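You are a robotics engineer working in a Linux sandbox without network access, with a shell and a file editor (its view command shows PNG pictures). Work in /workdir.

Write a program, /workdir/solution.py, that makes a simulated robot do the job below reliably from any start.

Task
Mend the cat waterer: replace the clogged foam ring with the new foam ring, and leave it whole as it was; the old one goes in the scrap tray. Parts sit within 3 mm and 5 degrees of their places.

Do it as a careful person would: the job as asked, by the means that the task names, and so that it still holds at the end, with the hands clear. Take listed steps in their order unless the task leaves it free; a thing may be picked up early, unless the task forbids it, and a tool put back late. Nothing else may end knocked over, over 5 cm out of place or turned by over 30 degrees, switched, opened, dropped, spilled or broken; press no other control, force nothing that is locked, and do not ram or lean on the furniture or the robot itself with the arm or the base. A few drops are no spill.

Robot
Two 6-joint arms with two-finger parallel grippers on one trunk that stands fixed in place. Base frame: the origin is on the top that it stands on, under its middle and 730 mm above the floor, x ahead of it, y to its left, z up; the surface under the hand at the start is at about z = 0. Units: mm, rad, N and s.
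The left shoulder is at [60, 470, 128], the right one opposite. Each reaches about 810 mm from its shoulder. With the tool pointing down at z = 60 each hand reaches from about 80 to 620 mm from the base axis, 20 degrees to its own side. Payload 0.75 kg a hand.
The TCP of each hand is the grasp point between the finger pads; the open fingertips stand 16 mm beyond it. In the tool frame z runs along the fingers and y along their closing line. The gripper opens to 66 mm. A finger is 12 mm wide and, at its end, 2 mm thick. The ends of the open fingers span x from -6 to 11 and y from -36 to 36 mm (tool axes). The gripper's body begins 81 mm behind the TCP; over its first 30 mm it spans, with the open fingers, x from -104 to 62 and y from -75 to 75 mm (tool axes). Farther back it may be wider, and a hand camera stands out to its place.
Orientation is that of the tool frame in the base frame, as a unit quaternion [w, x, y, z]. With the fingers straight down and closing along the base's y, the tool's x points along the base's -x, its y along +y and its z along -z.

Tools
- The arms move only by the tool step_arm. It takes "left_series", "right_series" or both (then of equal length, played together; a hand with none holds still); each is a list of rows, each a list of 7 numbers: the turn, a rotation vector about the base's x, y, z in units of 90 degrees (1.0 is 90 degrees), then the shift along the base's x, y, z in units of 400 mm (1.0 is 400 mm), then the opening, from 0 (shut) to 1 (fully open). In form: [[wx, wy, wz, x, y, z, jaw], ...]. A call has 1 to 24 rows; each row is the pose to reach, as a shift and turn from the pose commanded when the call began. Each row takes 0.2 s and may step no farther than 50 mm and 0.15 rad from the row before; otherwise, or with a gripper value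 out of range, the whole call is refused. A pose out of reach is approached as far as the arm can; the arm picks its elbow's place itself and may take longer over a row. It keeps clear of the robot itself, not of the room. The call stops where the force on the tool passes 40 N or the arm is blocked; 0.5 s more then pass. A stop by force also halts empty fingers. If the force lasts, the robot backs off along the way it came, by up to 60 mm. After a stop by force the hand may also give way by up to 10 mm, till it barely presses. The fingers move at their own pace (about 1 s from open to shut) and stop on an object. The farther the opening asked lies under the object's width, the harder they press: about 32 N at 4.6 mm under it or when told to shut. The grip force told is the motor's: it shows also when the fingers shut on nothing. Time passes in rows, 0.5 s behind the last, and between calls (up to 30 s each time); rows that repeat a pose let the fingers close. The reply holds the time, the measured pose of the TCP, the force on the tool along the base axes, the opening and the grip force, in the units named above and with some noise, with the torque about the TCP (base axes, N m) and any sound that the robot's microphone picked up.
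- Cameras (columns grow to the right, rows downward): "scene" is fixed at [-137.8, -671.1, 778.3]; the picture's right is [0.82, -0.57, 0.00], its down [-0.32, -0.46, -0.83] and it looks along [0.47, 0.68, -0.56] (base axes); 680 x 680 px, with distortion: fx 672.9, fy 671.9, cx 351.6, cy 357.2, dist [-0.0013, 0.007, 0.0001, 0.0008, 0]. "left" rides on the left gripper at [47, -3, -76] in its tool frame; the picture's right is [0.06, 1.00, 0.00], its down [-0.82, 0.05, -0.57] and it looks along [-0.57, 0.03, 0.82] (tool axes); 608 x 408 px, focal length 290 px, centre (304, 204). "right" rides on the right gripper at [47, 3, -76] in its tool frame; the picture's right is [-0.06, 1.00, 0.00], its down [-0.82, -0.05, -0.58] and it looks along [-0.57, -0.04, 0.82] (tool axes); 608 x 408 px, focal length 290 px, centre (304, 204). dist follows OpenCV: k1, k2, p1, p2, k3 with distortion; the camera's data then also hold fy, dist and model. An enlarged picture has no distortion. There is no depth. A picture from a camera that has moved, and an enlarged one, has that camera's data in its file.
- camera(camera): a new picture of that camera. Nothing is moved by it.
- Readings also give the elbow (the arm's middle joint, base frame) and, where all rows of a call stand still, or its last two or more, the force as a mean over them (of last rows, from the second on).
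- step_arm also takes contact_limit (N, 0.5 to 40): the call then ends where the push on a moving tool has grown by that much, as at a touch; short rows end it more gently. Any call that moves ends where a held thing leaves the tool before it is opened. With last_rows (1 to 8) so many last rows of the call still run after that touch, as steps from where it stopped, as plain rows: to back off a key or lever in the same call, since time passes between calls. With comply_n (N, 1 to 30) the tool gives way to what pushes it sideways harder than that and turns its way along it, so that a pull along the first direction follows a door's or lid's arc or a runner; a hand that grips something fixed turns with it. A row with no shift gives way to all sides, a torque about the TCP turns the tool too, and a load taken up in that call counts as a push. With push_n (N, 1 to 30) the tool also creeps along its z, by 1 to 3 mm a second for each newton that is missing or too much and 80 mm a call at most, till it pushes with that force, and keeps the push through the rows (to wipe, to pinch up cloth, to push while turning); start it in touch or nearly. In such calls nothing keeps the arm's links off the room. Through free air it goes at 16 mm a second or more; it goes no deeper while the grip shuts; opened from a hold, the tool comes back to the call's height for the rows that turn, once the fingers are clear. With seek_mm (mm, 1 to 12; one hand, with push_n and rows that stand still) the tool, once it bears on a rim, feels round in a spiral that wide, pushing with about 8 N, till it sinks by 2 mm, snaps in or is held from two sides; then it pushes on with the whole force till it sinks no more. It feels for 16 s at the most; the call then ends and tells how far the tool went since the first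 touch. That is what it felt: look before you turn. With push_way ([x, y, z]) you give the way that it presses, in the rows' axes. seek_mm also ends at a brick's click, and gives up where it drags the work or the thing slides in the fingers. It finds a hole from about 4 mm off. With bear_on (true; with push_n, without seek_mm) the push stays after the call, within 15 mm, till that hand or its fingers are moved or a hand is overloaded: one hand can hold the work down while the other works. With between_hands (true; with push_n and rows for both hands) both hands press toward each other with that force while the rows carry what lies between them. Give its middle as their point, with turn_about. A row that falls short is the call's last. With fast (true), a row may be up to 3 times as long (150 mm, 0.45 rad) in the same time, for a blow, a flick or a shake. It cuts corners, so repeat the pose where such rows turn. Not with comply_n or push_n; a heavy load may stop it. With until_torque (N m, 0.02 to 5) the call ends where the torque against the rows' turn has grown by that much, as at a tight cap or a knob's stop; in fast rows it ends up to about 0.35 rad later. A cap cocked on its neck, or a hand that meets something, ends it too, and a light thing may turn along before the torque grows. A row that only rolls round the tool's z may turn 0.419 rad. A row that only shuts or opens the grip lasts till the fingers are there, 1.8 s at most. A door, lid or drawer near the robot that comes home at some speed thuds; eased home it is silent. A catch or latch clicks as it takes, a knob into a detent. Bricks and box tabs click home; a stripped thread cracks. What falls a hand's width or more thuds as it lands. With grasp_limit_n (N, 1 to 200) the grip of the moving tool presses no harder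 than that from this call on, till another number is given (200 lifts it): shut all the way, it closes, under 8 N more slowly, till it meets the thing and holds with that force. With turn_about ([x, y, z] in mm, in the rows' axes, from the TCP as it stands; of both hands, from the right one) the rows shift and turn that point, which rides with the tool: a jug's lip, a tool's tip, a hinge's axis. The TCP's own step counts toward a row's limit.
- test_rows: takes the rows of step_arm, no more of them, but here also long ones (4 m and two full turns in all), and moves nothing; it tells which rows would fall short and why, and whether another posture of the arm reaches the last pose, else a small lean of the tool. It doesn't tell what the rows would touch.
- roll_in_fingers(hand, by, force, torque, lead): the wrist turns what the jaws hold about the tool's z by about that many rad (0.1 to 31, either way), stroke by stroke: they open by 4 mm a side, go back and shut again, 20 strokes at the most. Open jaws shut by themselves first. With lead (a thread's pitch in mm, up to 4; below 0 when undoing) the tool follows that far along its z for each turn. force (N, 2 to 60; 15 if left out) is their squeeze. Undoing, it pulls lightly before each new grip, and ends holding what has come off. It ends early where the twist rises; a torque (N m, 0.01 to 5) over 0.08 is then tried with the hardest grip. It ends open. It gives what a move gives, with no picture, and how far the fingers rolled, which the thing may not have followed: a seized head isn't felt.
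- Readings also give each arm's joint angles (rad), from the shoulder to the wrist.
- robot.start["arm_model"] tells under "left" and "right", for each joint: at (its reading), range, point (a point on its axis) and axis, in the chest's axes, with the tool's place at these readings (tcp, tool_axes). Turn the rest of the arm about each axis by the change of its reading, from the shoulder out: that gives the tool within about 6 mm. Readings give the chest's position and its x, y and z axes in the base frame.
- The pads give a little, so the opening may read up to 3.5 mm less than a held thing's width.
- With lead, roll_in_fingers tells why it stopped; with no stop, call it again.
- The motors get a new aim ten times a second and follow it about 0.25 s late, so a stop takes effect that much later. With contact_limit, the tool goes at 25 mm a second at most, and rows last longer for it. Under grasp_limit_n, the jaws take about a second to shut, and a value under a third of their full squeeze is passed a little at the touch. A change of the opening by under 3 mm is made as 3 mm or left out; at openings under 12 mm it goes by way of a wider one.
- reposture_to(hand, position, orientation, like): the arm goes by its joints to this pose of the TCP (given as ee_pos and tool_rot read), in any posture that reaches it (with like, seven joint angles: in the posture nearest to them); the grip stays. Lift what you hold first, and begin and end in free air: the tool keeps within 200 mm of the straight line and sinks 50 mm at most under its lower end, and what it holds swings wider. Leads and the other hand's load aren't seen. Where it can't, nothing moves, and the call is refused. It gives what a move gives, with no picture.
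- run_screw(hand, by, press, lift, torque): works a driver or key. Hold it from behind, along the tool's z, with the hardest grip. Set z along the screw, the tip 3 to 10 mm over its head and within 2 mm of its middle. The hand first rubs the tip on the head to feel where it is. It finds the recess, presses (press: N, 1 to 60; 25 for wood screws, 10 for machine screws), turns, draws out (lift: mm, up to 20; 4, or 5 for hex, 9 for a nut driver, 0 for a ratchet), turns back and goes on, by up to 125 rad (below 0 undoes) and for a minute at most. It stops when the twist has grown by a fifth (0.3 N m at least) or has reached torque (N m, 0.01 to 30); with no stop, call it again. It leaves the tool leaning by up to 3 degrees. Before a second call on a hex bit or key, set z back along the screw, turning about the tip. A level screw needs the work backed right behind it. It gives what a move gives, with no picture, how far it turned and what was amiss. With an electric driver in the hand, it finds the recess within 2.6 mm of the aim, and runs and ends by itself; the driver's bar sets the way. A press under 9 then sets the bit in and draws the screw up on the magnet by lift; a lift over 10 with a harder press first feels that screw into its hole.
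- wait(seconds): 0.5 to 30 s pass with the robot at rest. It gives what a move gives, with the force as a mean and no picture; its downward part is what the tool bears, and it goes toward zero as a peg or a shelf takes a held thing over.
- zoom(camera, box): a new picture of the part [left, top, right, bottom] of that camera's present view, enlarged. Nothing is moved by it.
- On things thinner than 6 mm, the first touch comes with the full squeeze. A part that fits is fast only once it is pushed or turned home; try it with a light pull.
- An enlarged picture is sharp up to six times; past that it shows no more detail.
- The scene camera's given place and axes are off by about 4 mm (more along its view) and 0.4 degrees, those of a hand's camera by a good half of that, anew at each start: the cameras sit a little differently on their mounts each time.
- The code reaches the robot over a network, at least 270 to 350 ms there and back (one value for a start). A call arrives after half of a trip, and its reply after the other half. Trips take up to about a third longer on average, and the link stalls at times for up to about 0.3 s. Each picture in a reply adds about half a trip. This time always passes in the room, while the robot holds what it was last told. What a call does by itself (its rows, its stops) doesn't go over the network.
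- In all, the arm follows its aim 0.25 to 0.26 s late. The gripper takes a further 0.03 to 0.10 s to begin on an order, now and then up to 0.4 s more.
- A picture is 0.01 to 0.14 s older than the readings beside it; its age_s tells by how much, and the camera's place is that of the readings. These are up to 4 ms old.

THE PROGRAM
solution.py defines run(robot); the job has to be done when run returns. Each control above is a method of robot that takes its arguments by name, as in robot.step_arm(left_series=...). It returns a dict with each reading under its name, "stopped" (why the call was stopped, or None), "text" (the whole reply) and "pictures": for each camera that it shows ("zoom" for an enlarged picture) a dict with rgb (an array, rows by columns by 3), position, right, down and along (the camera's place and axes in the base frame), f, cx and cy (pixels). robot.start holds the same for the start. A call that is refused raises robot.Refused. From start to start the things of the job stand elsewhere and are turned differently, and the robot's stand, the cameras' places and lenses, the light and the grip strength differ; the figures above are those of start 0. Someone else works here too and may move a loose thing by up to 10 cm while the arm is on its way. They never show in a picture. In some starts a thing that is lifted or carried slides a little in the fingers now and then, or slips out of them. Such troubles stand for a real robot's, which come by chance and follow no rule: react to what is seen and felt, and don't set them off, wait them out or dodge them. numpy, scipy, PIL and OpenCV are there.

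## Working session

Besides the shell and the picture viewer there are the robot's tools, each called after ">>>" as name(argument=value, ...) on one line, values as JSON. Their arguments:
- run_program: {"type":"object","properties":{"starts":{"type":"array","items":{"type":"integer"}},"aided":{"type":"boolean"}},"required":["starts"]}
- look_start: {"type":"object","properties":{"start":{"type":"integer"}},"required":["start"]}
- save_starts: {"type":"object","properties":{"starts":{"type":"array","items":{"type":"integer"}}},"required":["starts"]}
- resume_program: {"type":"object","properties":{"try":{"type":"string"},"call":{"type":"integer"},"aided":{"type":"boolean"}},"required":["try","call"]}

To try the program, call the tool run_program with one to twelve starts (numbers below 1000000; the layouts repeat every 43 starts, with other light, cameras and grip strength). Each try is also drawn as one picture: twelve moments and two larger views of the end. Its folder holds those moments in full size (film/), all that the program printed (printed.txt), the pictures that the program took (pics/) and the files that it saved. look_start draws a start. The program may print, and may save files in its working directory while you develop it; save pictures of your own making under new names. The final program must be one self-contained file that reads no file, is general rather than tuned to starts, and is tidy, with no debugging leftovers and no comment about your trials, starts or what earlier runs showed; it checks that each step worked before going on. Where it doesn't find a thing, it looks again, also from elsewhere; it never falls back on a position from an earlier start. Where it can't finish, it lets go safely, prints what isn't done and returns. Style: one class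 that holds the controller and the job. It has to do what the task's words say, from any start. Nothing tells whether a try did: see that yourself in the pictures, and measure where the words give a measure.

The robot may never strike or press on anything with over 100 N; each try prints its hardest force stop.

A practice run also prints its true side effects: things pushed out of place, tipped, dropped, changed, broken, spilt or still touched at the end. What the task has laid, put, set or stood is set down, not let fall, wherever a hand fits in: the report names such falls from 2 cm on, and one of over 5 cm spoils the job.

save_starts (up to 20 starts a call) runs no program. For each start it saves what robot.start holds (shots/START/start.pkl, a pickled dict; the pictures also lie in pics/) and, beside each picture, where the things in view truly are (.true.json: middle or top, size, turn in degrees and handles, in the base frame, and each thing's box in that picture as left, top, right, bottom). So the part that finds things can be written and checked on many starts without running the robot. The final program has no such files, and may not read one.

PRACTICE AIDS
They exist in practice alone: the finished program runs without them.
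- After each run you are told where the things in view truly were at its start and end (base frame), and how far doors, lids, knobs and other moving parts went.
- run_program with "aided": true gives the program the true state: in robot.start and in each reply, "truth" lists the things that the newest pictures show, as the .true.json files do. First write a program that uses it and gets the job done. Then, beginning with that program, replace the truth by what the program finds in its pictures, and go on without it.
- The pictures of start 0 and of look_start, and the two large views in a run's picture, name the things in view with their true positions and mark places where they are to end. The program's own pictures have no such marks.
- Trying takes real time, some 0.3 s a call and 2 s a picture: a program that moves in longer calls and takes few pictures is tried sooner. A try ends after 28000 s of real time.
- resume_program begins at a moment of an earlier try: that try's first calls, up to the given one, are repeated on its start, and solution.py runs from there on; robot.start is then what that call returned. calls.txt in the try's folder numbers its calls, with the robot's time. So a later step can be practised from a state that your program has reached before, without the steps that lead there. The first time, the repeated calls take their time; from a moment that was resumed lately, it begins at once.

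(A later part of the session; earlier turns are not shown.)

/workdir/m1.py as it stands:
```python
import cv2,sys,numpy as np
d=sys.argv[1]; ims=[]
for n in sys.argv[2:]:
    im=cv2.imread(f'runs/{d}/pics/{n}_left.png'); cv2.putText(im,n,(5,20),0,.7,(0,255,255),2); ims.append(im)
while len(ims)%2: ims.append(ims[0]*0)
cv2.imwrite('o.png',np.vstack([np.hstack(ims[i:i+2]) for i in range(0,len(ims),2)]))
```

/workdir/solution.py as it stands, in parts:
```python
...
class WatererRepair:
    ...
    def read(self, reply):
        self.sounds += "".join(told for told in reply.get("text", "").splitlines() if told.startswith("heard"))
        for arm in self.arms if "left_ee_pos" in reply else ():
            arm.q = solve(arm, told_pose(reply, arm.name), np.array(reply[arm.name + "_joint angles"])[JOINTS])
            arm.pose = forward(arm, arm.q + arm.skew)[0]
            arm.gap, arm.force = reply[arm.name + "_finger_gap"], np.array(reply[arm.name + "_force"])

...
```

View /workdir/o.png

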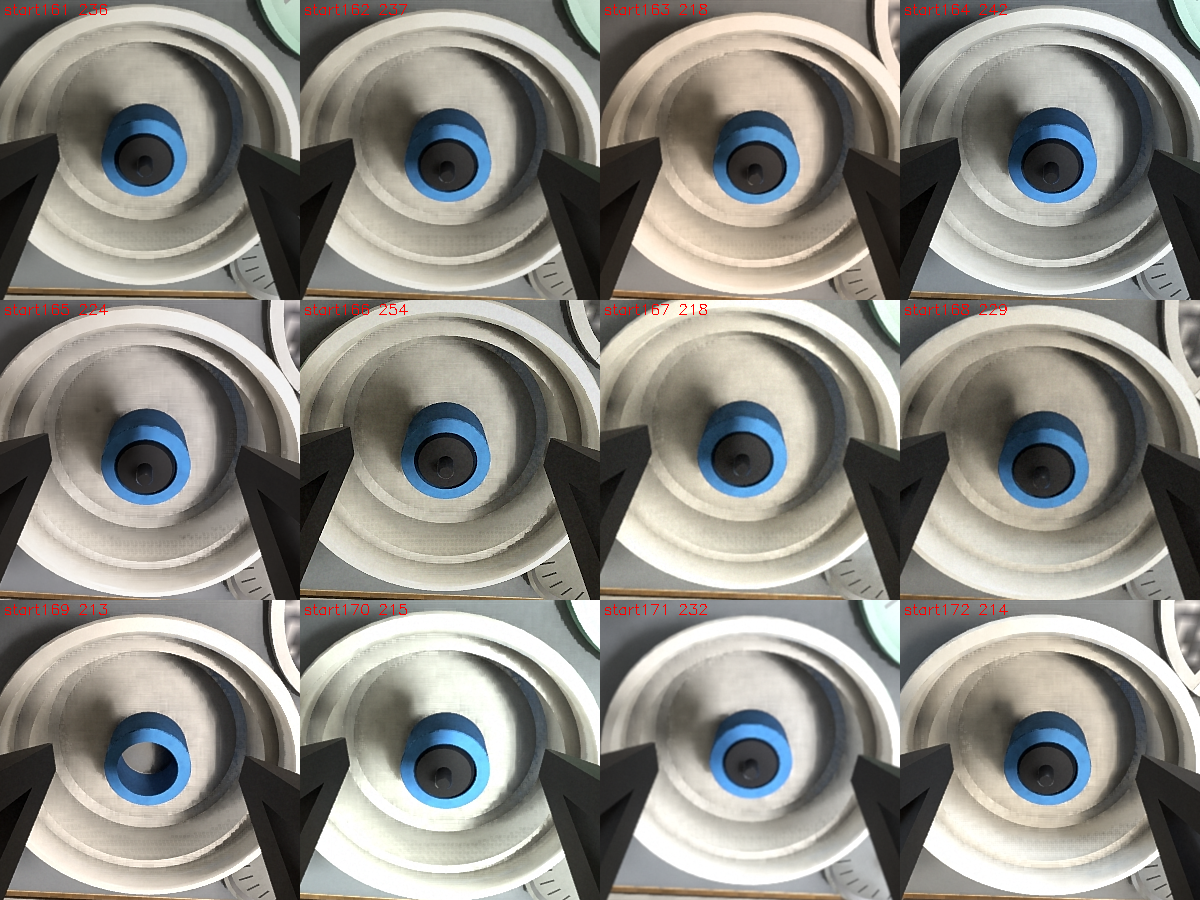

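View /workdir/runs/084_start161/film.png

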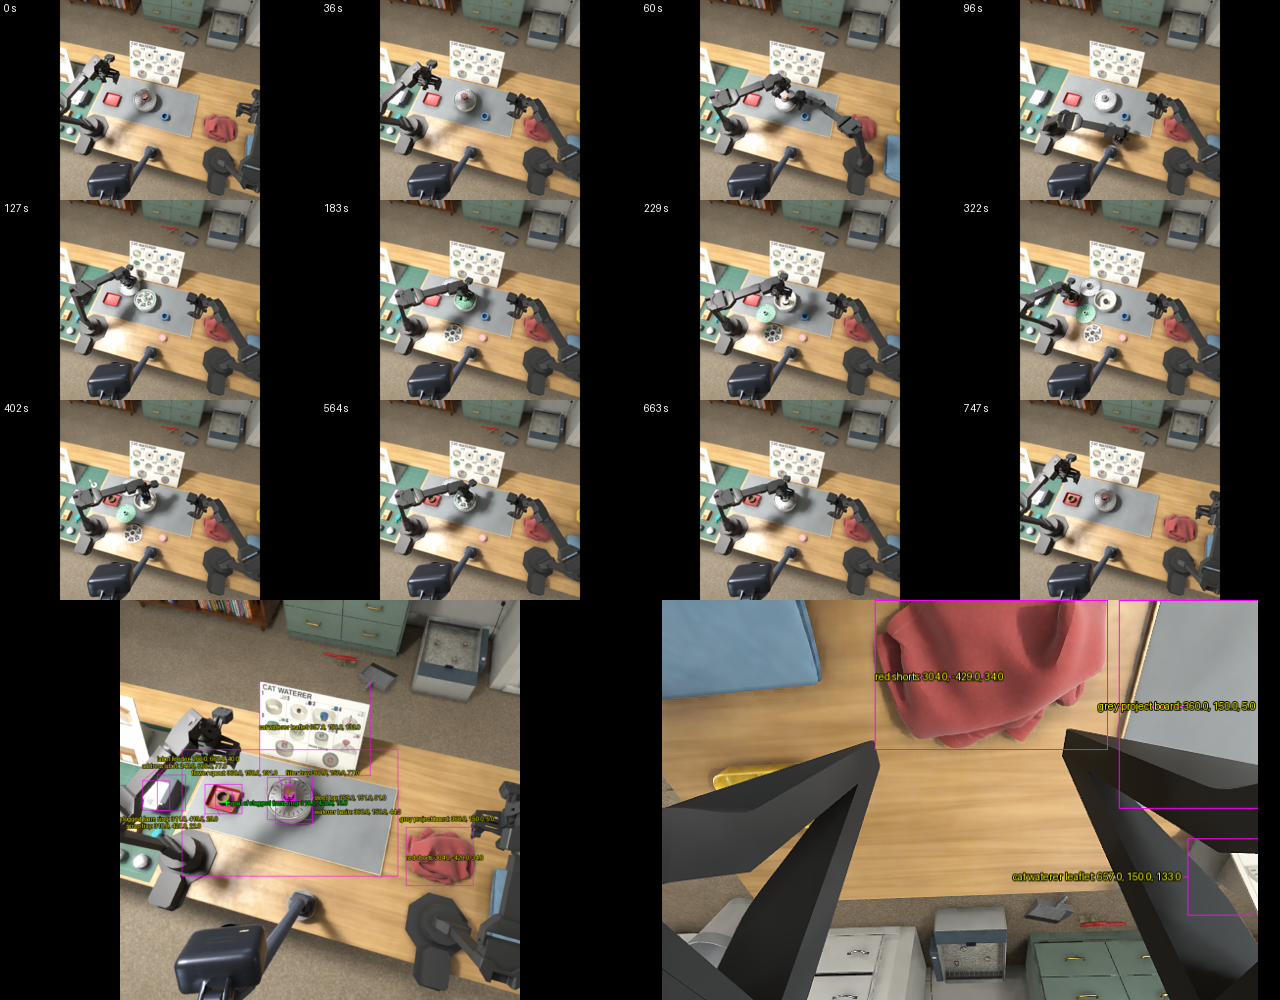

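```bash
cd /workdir && cat src/c_vision.py src/d_arm.py; grep -n -i "open(\|pickle\|truth\|imwrite\|start [0-9]\|trial\|debug\|TODO" solution.py
```

```text
# ---------------------------------------------------------------- pictures

def make_view(picture):
    """A picture with its camera's pose, and a mask of the pixels that count."""
    rgb = np.ascontiguousarray(picture["rgb"], np.uint8)
    pose = frame_of_axes(picture["position"], [picture["right"], picture["down"], picture["along"]])
    return SimpleNamespace(rgb=rgb, pose=pose, f=float(picture["f"]), maps={},
                           centre=np.array([picture["cx"], picture["cy"]]) - 0.5,
                           free=np.ones(rgb.shape[:2], np.float32))


def project(view, points):
    local = (points - view.pose[:3, 3]) @ view.pose[:3, :3]
    return local[..., :2] / np.maximum(local[..., 2:], 1.0) * view.f + view.centre


def pixel_size(view, shape, pose):
    return norm((pose @ middle_of(shape) - view.pose)[:3, 3]) / view.f


def sample(image, pixels):
    """The values of an image at these pixels; zero outside it."""
    flat = np.clip(pixels, -9, 9999).reshape(-1, 2).astype(np.float32)
    values = cv2.remap(image, np.resize(flat, (len(flat) // 1000 + 1, 1000, 2)), None, cv2.INTER_LINEAR)
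    return values.reshape(-1, *image.shape[2:])[:len(flat)].reshape(pixels.shape[:-1] + image.shape[2:])


def slopes(view, blur):
    """The structure tensor of the picture's colours, relative to the brightness around."""
    if blur not in view.maps:
        smooth = cv2.GaussianBlur(view.rgb.astype(np.float32), (0, 0), blur)
        dx, dy = (cv2.Sobel(smooth, -1, i, 1 - i, scale=blur / 8) for i in (1, 0))
        gain = view.free / (cv2.GaussianBlur(smooth.mean(2), (0, 0), 8) + 30) ** 2
        view.maps[blur] = np.dstack([(dx * dx).mean(2), (dx * dy).mean(2), (dy * dy).mean(2)]) * gain[..., None]
    return view.maps[blur]


def contrast(view, pixels, normals, blur):
    """How strongly the colour changes across these normals."""
    tensor, nx, ny = sample(slopes(view, blur), pixels), normals[..., 0], normals[..., 1]
    across = tensor[..., 0] * nx * nx + 2 * tensor[..., 1] * nx * ny + tensor[..., 2] * ny * ny
    along = tensor[..., 0] + tensor[..., 2] - across
    return np.sqrt(np.maximum(across - 2 * along, 0))


def colour_mask(view, name):
    """The pixels of this colour. Pale colours also count where the picture is overexposed."""
    if name not in view.maps:
        hue, width, least = COLOURS[name]
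        hsv = cv2.cvtColor(cv2.GaussianBlur(view.rgb, (0, 0), 0.8).astype(np.float32) / 255, cv2.COLOR_RGB2HSV)
        near = np.abs((hsv[..., 0] - hue + 180) % 360 - 180) < width
        washed_out = (hsv[..., 2] > 0.92) & (name in ("pink", "green"))
        view.maps[name] = (near & (hsv[..., 1] > least) & (hsv[..., 2] > 0.08) | washed_out) * view.free
    return view.maps[name]


def hidden(solids, points, eye):
    """Which points these solid rings hide from the eye."""
    ray, out = eye - points, np.zeros(len(points), bool)
    rise = np.where(np.abs(ray[:, 2]) < 1e-6, 1e-6, ray[:, 2])
    nearest = -(points[:, :2] * ray[:, :2]).sum(1) / ((ray[:, :2] ** 2).sum(1) + 1e-9)
    for r0, r1, z0, z1 in solids:
        ends = np.sort((np.array([[z0 + 0.6], [z1 - 0.6]]) - points[:, 2]) / rise, axis=0).clip(0, 1)
        a, b, c = (norm(points[:, :2] + ray[:, :2] * s[:, None], axis=1) for s in (*ends, nearest.clip(*ends)))
        out |= (ends[1] > ends[0]) & (c < r1 - 0.3) & (np.maximum(a, b) > r0 + 0.3)
    return out


def outline(view, shape, pose, edges, others=()):
    """Of these edges and the shape's walls, the points that nothing hides, and their normals in the picture."""
    eye = placed(inv(pose), view.pose[:3, 3])
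    for r, z0, z1 in shape.walls if edges is not shape.pattern else ():
        side = np.arccos(min(1, r / (norm(eye[:2]) + 1e-6)))
        for a in np.arctan2(eye[1], eye[0]) + np.array([side, -side] if side > 0.5 else []):
            x, y = r * np.cos(a), r * np.sin(a)
            edges = np.vstack([edges, line((x, y, z0), (x, y, z1), int(z1 - z0) // 3)])
    edges = edges[~hidden(shape.solids, edges[:, :3], eye)]
    for solids, place in others:
        local = inv(place)
        edges = edges[~hidden(solids, placed(local @ pose, edges[:, :3]), placed(local, view.pose[:3, 3]))]
    points = edges[:, :3]
    way = project(view, placed(pose, points + 0.1 * edges[:, 3:])) - project(view, placed(pose, points))
    return points, way[:, ::-1] * [-1, 1] / (norm(way, axis=1, keepdims=True) + 1e-9)


def without(view, parts):
    """The same view, in which the edges that it shows of these parts don't count."""
    free = view.free.copy()
    for part in parts:
        others = [(other.solids, other.pose) for other in parts if other is not part]
        points, normals, off, clear = match(view, part, part.pose, 2.5, others)
        for pixel in (project(view, placed(part.pose, points)) + normals * off[:, None])[clear > 0.3]:
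            cv2.circle(free, pixel.round().astype(int).tolist(), 3, 0, -1)
    return SimpleNamespace(**{**vars(view), "free": free, "maps": {}})


def search(view, shape, pose, shifts, others, blur):
    """The shift of a pose at which the shape's plain edges and colours fit best, and how well."""
    points, normals = outline(view, shape, pose, shape.edges, others)
    score = np.ones(len(shifts))
    for name, spots in shape.tints:
        pixels = project(view, placed(pose, spots) + shifts[:, None])
        share = sample(colour_mask(view, name), pixels).sum(1) / (sample(view.free, pixels).sum(1) + 1)
        score *= np.minimum(1, 2 * share)
    keep, thin = score > 0.3, slice(None, None, len(points) // 200 + 1)
    if not keep.any() or len(points) < 8:
        return 0.0, pose
    pixels = project(view, placed(pose, points[thin]) + shifts[keep, None])
    strength, seen = contrast(view, pixels, normals[thin], blur), sample(view.free, pixels).sum(1)
    score = score[keep] * (strength / (strength + 0.03)).sum(1) / (seen + 0.25 * pixels.shape[1])
    return score.max(), moved(pose, shifts[keep][score.argmax()])


def align_pattern(view, shape, pose, others):
    """The pose turned about its axis, by the least angle, till its slots, spokes or petals fit."""
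    def score(turned):
        points, normals = outline(view, shape, turned, shape.pattern, others)
        pixels = project(view, placed(turned, points))[:, None] + normals[:, None] * span(1.5, 0.75)[:, None]
        strength = contrast(view, pixels, normals[:, None], 0.8)
        return (strength / (strength + 0.05)).sum() / (sample(view.free, pixels).sum() + 25)
    return max((pose @ frame(turn=(0, 0, a)) for a in span(np.pi / shape.fold, DEG)), key=score)


def match(view, shape, pose, reach, others):
    """For each edge point in sight, how far off along its normal the picture shows an edge, and how clearly."""
    points, normals = outline(view, shape, pose, np.vstack([shape.edges, shape.pattern]), others)
    pixels = project(view, placed(pose, points))
    seen = sample(view.free, pixels) > 0.99
    points, normals, pixels, steps = points[seen], normals[seen], pixels[seen], span(reach + 0.5, 0.5)
    strength = contrast(view, pixels[:, None] + normals[:, None] * steps[:, None], normals[:, None], 0.8)
    before, here, after = strength[:, :-2], strength[:, 1:-1], strength[:, 2:]
    clear = ((here >= before) & (here > after) & (here > 0.006)) * here / (here + 0.02)
    best = np.arange(len(points)), (clear * np.exp(-(steps[1:-1] / reach) ** 2)).argmax(1)
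    bend = np.minimum(before[best] - 2 * here[best] + after[best], -1e-9)
    off = steps[1:-1][best[1]] + np.clip(0.25 * (before[best] - after[best]) / bend, -0.5, 0.5)
    return points, normals, off, clear[best]


def refine(views, shape, pose, spread, others=(), reaches=(5, 3, 2, 1.5), prior=None):
    """Fits a pose to the edges in these views; spread tells how far (mm, rad) it may be off its prior.
    Gives the pose and the share of the outline that the pictures bear out."""
    middle = middle_of(shape)
    pose, prior = pose @ middle, (pose if prior is None else prior) @ middle
    spread, quality = np.array(spread, float), 0.0
    for reach in reaches:
        points, normals, off, clear = zip(*[match(view, shape, pose @ inv(middle), reach, others) for view in views])
        off, clear = np.concatenate(off), np.concatenate(clear)
        if len(off) < 20:
            return pose @ inv(middle), 0.0

        def across(candidate):
            return np.concatenate([(project(view, placed(candidate, spots - middle[:3, 3])) * ways).sum(1)
                                   for view, spots, ways in zip(views, points, normals)])
        start, nudges = across(pose), np.diag([0.1, 0.1, 0.1, 1e-3, 1e-3, 1e-3])
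        slope = np.array([(across(moved(pose, n[:3], n[3:])) - start) / n.sum() for n in nudges]).T
        for _ in range(5):
            miss = start + off - across(pose)
            weight = clear ** 2 / (1 + (4 * miss / reach) ** 2) * min(1, 150 / len(off))
            step = np.linalg.solve(slope.T * weight @ slope + np.diag(spread ** -2),
                                   slope.T * weight @ miss + between(pose, prior) / spread ** 2)
            pose = moved(pose, step[:3], step[3:])
        quality = (np.minimum(1, 2 * clear) * np.exp(-(miss / 0.8) ** 2)).sum() / (len(off) + 10)
    return pose @ inv(middle), quality


def scan(view, shape, guess, reach, rise, others, blur=1.6):
    """Searches within reach of a guess, tile by tile, since the outline changes with the line of sight."""
    step = 1.4 * blur * pixel_size(view, shape, guess)
    count = int(np.ceil(reach / 45))
    tiles = (np.arange(count) * 2 + 1 - count) * reach / count
    shifts = grid(span(reach / count, step), span(reach / count, step), span(rise, 2 * step))
    return [search(view, shape, moved(guess, tile), shifts, others, blur) for tile in grid(tiles, tiles, [0])]


def best_of(finds, count):
    return [pose for score, pose in sorted(finds, key=lambda find: -find[0])[:count] if score > 0]


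def locate(view, shape, guess, reach, spread, others=()):
    """The pose of a shape within reach of a guess, and the share of its outline that the picture bears out."""
    middle = middle_of(shape)

    def fit(pose, reaches):
        pose = align_pattern(view, shape, pose, others) if shape.fold else pose
        turn = frame(turn=(0, 0, heading(inv(guess) @ pose)))
        prior = moved(guess @ turn, between(guess @ middle, pose @ middle)[:3] * [1, 1, 0])
        return refine([view], shape, pose, spread, others, reaches, prior)
    fits = [fit(pose, (5, 3, 2, 1.5)) for pose in best_of(scan(view, shape, guess, reach, spread[2], others), 3)]
    best, quality = max(fits + [(guess, 0.0)], key=lambda found: found[1])
    for _ in range(4):      # circles one within another mislead the fit, so it is also begun nearer, farther and tipped
        if not 0.2 < quality < 0.85:
            break
        ray, before = (best @ middle - view.pose)[:3, 3], quality
        tip = ray * [1, 1, 0] / norm(ray[:2]) * spread[4]
        nudges = [np.r_[ray * 0.02, 0, 0, 0], np.r_[0, 0, 0, np.cross(tip, [0, 0, 1])], np.r_[0, 0, 0, tip]]
        for nudge in [sign * nudge for nudge in nudges for sign in (-1, 1)] + [np.zeros(6)]:
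            start = moved(best @ middle, nudge[:3], nudge[3:]) @ inv(middle)
            best, quality = max((best, quality), fit(start, (2.5, 2, 1.5)), key=lambda found: found[1])
        if quality < before + 0.01:
            break
    return best, quality


def locate_loose(view, shape, guess, reach, spread, others=()):
    """Locates a shape that may also have tipped, or lie higher or lower than it should."""
    pose, quality = locate(view, shape, guess, reach, spread, others)
    if quality < 0.6:
        other, rival = locate(view, shape, guess, reach, TIPPED, others)
        if rival > quality + 0.08:
            return other, rival
    return pose, quality


def shown(view, shape, pose, others=()):
    """The share of a shape's outline that a view can show: not hidden by others, and not falling on itself."""
    edges = np.vstack([shape.edges, shape.pattern])
    pixels = project(view, placed(pose, outline(view, shape, pose, edges, others)[0]))
    cells = pixels[sample(view.free, pixels) > 0.5] * pixel_size(view, shape, pose) / 2
    return len(np.unique(cells.round(), axis=0)) / len(outline(view, shape, pose, edges)[0])


def locate_fallen(views, part, places, known):
    """Searches several views for a part that may lie at any slant, within reach of one of these places and at about
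    its height. Gives the likeliest poses."""
    views, others = [without(view, known) for view in views], [(other.solids, other.pose) for other in known]

    def rate(view, guess, spread, reaches):
        pose, quality = refine([view], part, guess, spread, others, reaches)
        sunk = lowest(part, pose) < -8 - 1.5 * spread[2]
        return 0.0 if sunk else quality * np.sqrt(shown(view, part, pose, others)), pose

    def apart(a, b):
        return norm(((a - b) @ middle_of(part))[:2, 3])
    fits, poses = [], []
    for view, slant in itertools.product(views, np.radians((1, *part.slants))):
        turns = [frame(turn=(slant * np.cos(a), slant * np.sin(a), 0)) for a in span(np.pi, 0.3 / np.sin(slant))[1:]]
        finds = [find for place, reach in places for turn in turns
                 for find in scan(view, part, resting(part, turn, place), reach, 0, others, 2.2)]
        for pose in best_of([rate(view, guess, FALLEN, (8, 5, 3, 2)) for guess in best_of(finds, 40)], 4):
            for reaches in (12, 8, 5), (8, 5, 3, 3):
                pose = align_pattern(view, part, pose, others) if part.fold else pose
                pose, _ = refine(views, part, pose, FALLEN, others, reaches)
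            ratings = sorted(rate(each, pose, NEARLY, (3, 2, 1.5))[0] for each in views)
            fits.append((np.mean(ratings[-3:]) - 0.25 - apart(pose, part.pose) / 2000, pose))
    for pose in best_of(fits, len(fits)):
        if all(apart(pose, other) > 25 for other in poses):
            poses.append(pose)
    return poses[:3]


def locate_scrap_tray(view):
    """The pose of the red tray's rim, or None."""
    xs, ys = np.arange(-100, 800, 2.0), np.arange(-500, 900, 2.0)
    red = sample(colour_mask(view, "red"), project(view, grid(xs, ys, [30]))).reshape(len(xs), -1) > 0.5
    red = cv2.morphologyEx(red.astype(np.uint8), cv2.MORPH_CLOSE, np.ones((5, 5)))
    best, pose = 0.8, None
    for blob in cv2.findContours(red, cv2.RETR_EXTERNAL, cv2.CHAIN_APPROX_SIMPLE)[0]:
        (j, i), size, _ = cv2.minAreaRect(blob)
        short, long = 2 * min(size), 2 * max(size)
        fill = 4 * cv2.contourArea(cv2.convexHull(blob)) / (short * long + 1)
        if 85 < short < 145 and 105 < long < 165 and fill > best:
            best, pose = fill, frame((xs[0] + 2 * i, ys[0] + 2 * j, 30))
    return pose


def cell(pose):
    """The cell of the bench that lies below a pose."""
    return np.abs(FLOOR_X - pose[0, 3]).argmin(), np.abs(FLOOR_Y - pose[1, 3]).argmin()


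def around(clutter, radius):
    """For each cell of the bench, the sum of the clutter within a radius. All beyond the map counts as clutter."""
    disc = cv2.getStructuringElement(cv2.MORPH_ELLIPSE, (2 * int(radius / 5) + 3,) * 2).astype(np.float32)
    return cv2.filter2D(clutter - 1, -1, disc, borderType=cv2.BORDER_CONSTANT) + disc.sum()


def map_clutter(views, waterer):
    """For each cell of the bench, how far the views show it as other than bare and even: 0 to 1."""
    cells, total, count = grid(FLOOR_X, FLOOR_Y, [BOARD / 2]), 0.1, 0.1
    for view in views:
        pixels, tensor = project(view, cells), slopes(view, 1.6)
        behind = hidden([(0, 95, 0, 85), (0, 35, 0, 145)], cells - waterer[:3, 3], (view.pose - waterer)[:3, 3])
        seen = sample(view.free, pixels) * ~behind
        total = total + seen * np.clip(np.sqrt(sample(tensor[..., 0] + tensor[..., 2], pixels)) / 0.03 - 0.7, 0, 1)
        count = count + seen
    return (total / count).reshape(len(FLOOR_X), -1).astype(np.float32)


# ---------------------------------------------------------------- the arms' model

JOINTS = [0, 1, 3, 4, 5, 6]
PLAY = np.array([2.0, 8.0, 5.0, 2.2, 3.5, 3.5]) * 1e-3      # half the dead band that friction gives each joint, rad
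PLAY_GROWTH = np.array([0, 25, 0, 0, 0, 0]) * 1e-6          # and what it gains for each mm of the hand's lever
STILL = np.array([0.6, 1.2, 1.2, 1.5, 1.2, 2.5]) * 1e-3     # smaller joint moves are left out
STIFFNESS = np.array([180, 180, 300, 75, 75, 30]) * 1e3     # N mm / rad
HAND = 200.0                                                # from the wrist to the TCP
FOLD, STRETCH = 190.0, 592.0                                # from the shoulder to the wrist, at least and at most
REACH = 525.0                                               # how far from its shoulder a hand works with fingers down
MOST_ROLL = 160 * DEG                                       # a wrist that is rolled farther comes too near its end


def told_pose(reply, name):
    w, x, y, z = reply[name + "_tool_rot"]
    return frame(reply[name + "_ee_pos"], Rotation.from_quat([x, y, z, w]).as_rotvec())


def make_arm(name, start):
    """An arm's geometry and state. Its joints read q, truly stand at q + skew, and are commanded to aim.
    Its camera is told to be at one pose on the tool, and truly lies off that by mount."""
    model, chest = start["arm_model"][name], np.array(start["chest position"])
    axes = np.array(model["axis"])[JOINTS]
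    return SimpleNamespace(
        name=name, zero=np.array(model["at"])[JOINTS], axes=axes / norm(axes, axis=1, keepdims=True),
        points=np.array(model["point"])[JOINTS] + chest, tool=frame_of_axes(model["tcp"] + chest, model["tool_axes"]),
        camera=inv(told_pose(start, name)) @ make_view(start["pictures"][name]).pose, mount=np.zeros(3),
        skew=np.zeros(6), jaw=1.0, holds=None, stuck=False)


def outward(arm, pos):
    """The direction from the arm's shoulder to a place."""
    return np.arctan2(pos[1] - arm.points[0, 1], pos[0] - arm.points[0, 0])


def roll(arm, pose):
    """How far the wrist is rolled from its middle at this pose of the tool."""
    return wrapped(heading(pose @ hand_pose((0, 0, 0))) - outward(arm, pose[:3, 3]))


def distance(arm, pose):
    return norm(pose[:2, 3] - arm.points[0, :2])


def to_wrist(arm, pose):
    """The way from the shoulder to the wrist at this pose of the tool."""
    return placed(pose, np.array([0, 0, -HAND])) - arm.points[1]


def attains(arm, pose):
    """Whether the arm gets to this pose of the tool, and some way above it. The wrist of a leaning hand has to stay
    ahead of the robot's body."""
    wrist = to_wrist(arm, pose)
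    ahead = wrist[0] > min(10, pose[0, 3] - arm.points[1, 0] - 20)
    return ahead and abs(roll(arm, pose)) < MOST_ROLL + 3 * DEG and FOLD < norm(wrist + [0, 0, 45]) < STRETCH


def leaned_out(arm, pose):
    """A tool pose, leaned away from the shoulder by as much as it lies beyond the reach."""
    ahead, lean = outward(arm, pose[:3, 3]), np.arcsin(np.clip((distance(arm, pose) - REACH) / HAND, 0, 0.6))
    return moved(pose, (0, 0, 0), (lean * np.sin(ahead), -lean * np.cos(ahead), 0))


def within_reach(arm, pose):
    """A tool pose, shifted level toward or away from the shoulder till the arm reaches it with a bent elbow."""
    wrist = to_wrist(arm, pose)
    out = norm(wrist[:2])
    return moved(pose, wrist * [1, 1, 0] * (np.clip(out, FOLD, np.sqrt(STRETCH ** 2 - wrist[2] ** 2)) / out - 1))


def at_ease(arm, pos):
    """A tool pose near a place, well ahead of the robot's body, with the fingers down and the wrist in its middle."""
    pos = np.r_[max(pos[0], 150), pos[1:]]
    return within_reach(arm, hand_pose(pos, outward(arm, pos)))


def forward(arm, q):
    """The tool's pose and the Jacobian at the joint angles q."""
    chain, axes, points = np.eye(4), [], []
    for axis, point, angle in zip(arm.axes, arm.points, q - arm.zero):
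        axes.append(chain[:3, :3] @ axis)
        points.append(placed(chain, point))
        chain = frame(points[-1], axes[-1] * angle) @ frame(-points[-1]) @ chain
    pose = chain @ arm.tool
    return pose, np.c_[np.cross(axes, pose[:3, 3] - points), axes].T


def solve(arm, pose, q):
    """Joint angles near q that put the tool at this pose, or as near as they get."""
    weight = np.array([1, 1, 1, 200, 200, 200.0])
    for _ in range(30):
        now, jacobian = forward(arm, q)
        miss, jacobian = weight * between(now, pose), weight[:, None] * jacobian
        if np.abs(miss).max() < 0.01:
            break
        step = np.linalg.solve(jacobian.T @ jacobian + 25 * np.eye(6), jacobian.T @ miss)
        q = q + step / max(1, np.abs(step).max() / 0.3)
    return q


def play(arm, q):
    return PLAY + PLAY_GROWTH * np.abs(forward(arm, q)[1][2])


def plan(arm, poses):
    """Joint aims that lead the tool through these poses in spite of the friction, and each joint's last way."""
    q, held, lag, way, aims = arm.q, arm.q, arm.aim - arm.q, np.zeros(6), []
    for pose in poses:
        q = solve(arm, pose, q + arm.skew) - arm.skew
        if q[2] < min(0.35, arm.q[2] - 0.02):       # a straight elbow can't be steered
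            raise InterruptedError(f"The {arm.name} arm does not reach that far")
        moves, band = np.abs(q - held) > STILL, play(arm, q)
        way = np.where(moves, np.sign(q - held), way)
        held = np.where(moves | (way * (q - held) > 0), q, held)
        lag = np.where(way != 0, way * band, np.clip(lag, -band / 2, band / 2))
        aims.append(held + lag)
    return aims, way


def anchor(arm, before, way):
    """Corrects the aim on record after a move: a joint that was sent on trails its aim by the play, or by less if
    it has not moved. The rows count from the aim, so what is amiss in it then stays out of later moves."""
    travel, expected = np.abs(arm.q - before), arm.q + way * play(arm, arm.q)
    slid = (travel > 0.0015) | (travel.max() > 0.12)
    arm.aim = np.where((way != 0) & (slid | (way * (arm.aim - expected) > 0)), expected, arm.aim)


def fit_skew(arm, sights, place, doubt):
    """The joints' offsets and the waterer's pose that agree best with these sights of it, each one a pair of
    joint angles and its pose in the tool frame. It stands upright, within doubt (mm) of this place."""
    def misses(x):
        out = [x[:6] / 0.04, x[6:] / doubt]
        for q, seen in sights:
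            pose = forward(arm, q + x[:6])[0] @ seen
            noise = (norm(seen[:3, 3]) / 200) ** 2
            miss = np.r_[(placed(pose, [0, 0, 70.0]) - [0, 0, 70] - place - x[6:]) / 0.8, pose[:2, 2] / 0.002] / noise
            out.append(miss / (1 + miss @ miss / 50) ** 0.25)
        return np.concatenate(out)
    x = least_squares(misses, np.r_[arm.skew, 0, 0, 0], x_scale=[0.01] * 6 + [3] * 3).x
    return x[:6], place + x[6:]
```

```bash
cd /workdir && n=$(ls runs/084_start169/pics/*_left.png | xargs -n1 basename | cut -c1-3 | awk '$1>=213' | head -6 | tr '\n' ' '); echo $n; python3 m1.py 084_start169 $n
```

```text
213 215 217 224 242 245
```

View /workdir/o.png

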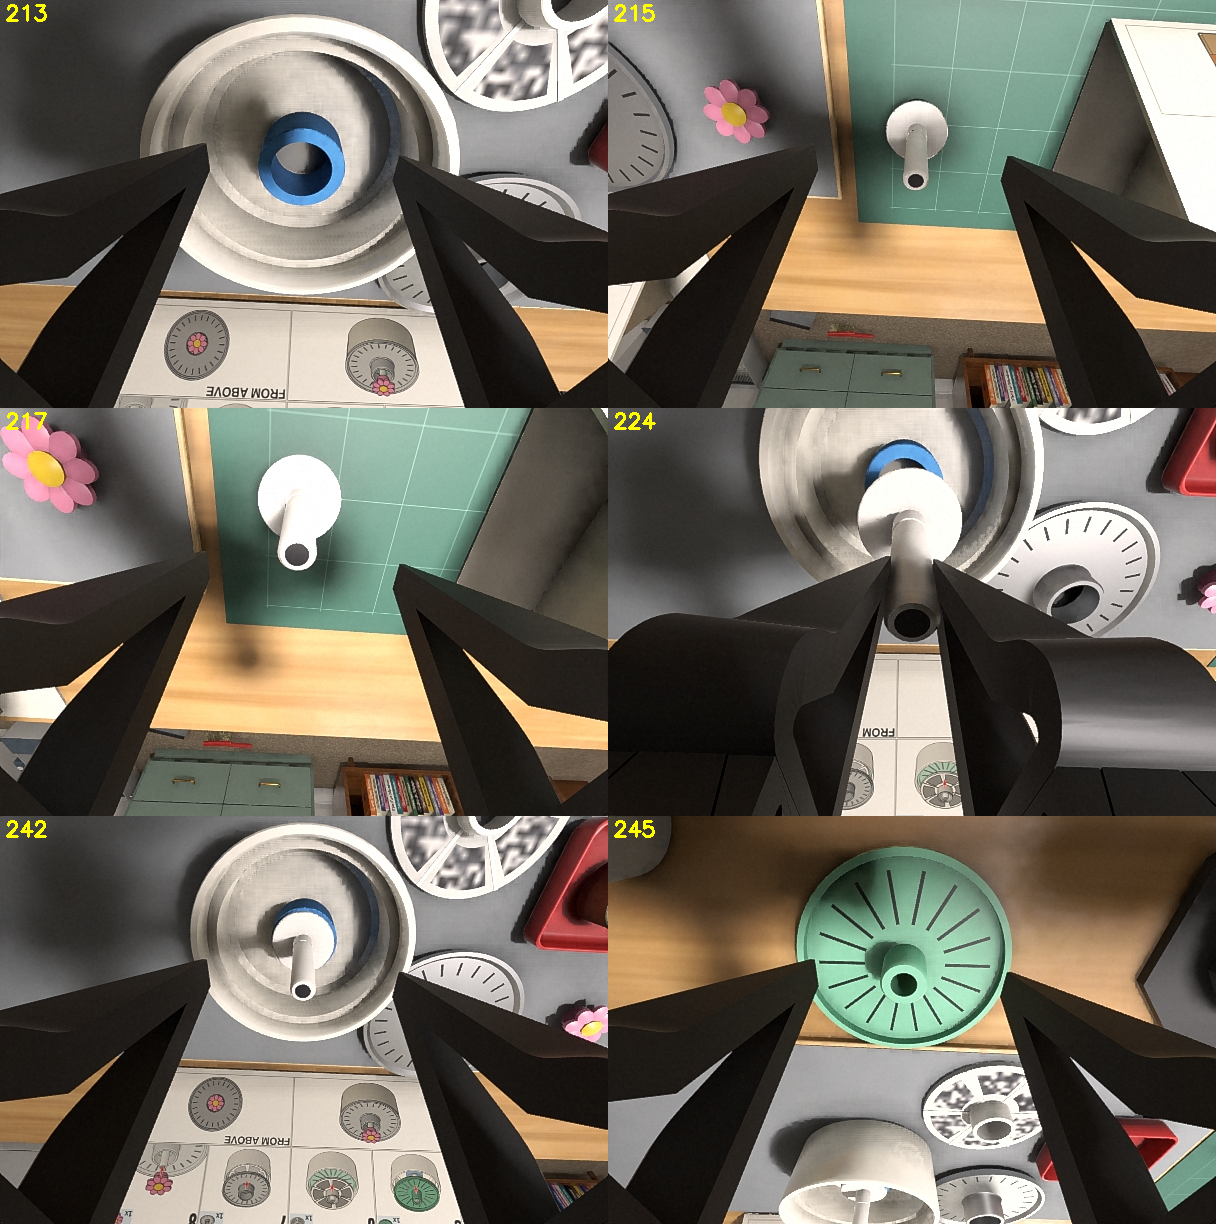

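```bash
cd /workdir && python3 - <<'E'
p='src/a_base.py'; s=open(p).read()
doc='''"""Mends the cat waterer: takes it apart from the top, puts the clogged foam ring in the scrap tray, fits the new ring
and puts the parts back. Parts are found by fitting their outlines to the cameras' pictures. The left hand carries
them, and the right hand holds the waterer down while push fits are pulled."""

'''
open(p,'w').write(doc+s)
E
./build.sh final && head -8 solution.py && diff solution.py final_084.py | wc -l
```

```text
"""Mends the cat waterer: takes it apart from the top, puts the clogged foam ring in the scrap tray, fits the new ring
and puts the parts back. Parts are found by fitting their outlines to the cameras' pictures. The left hand carries
them, and the right hand holds the waterer down while push fits are pulled."""

import contextlib
import itertools
from types import SimpleNamespace

5
```

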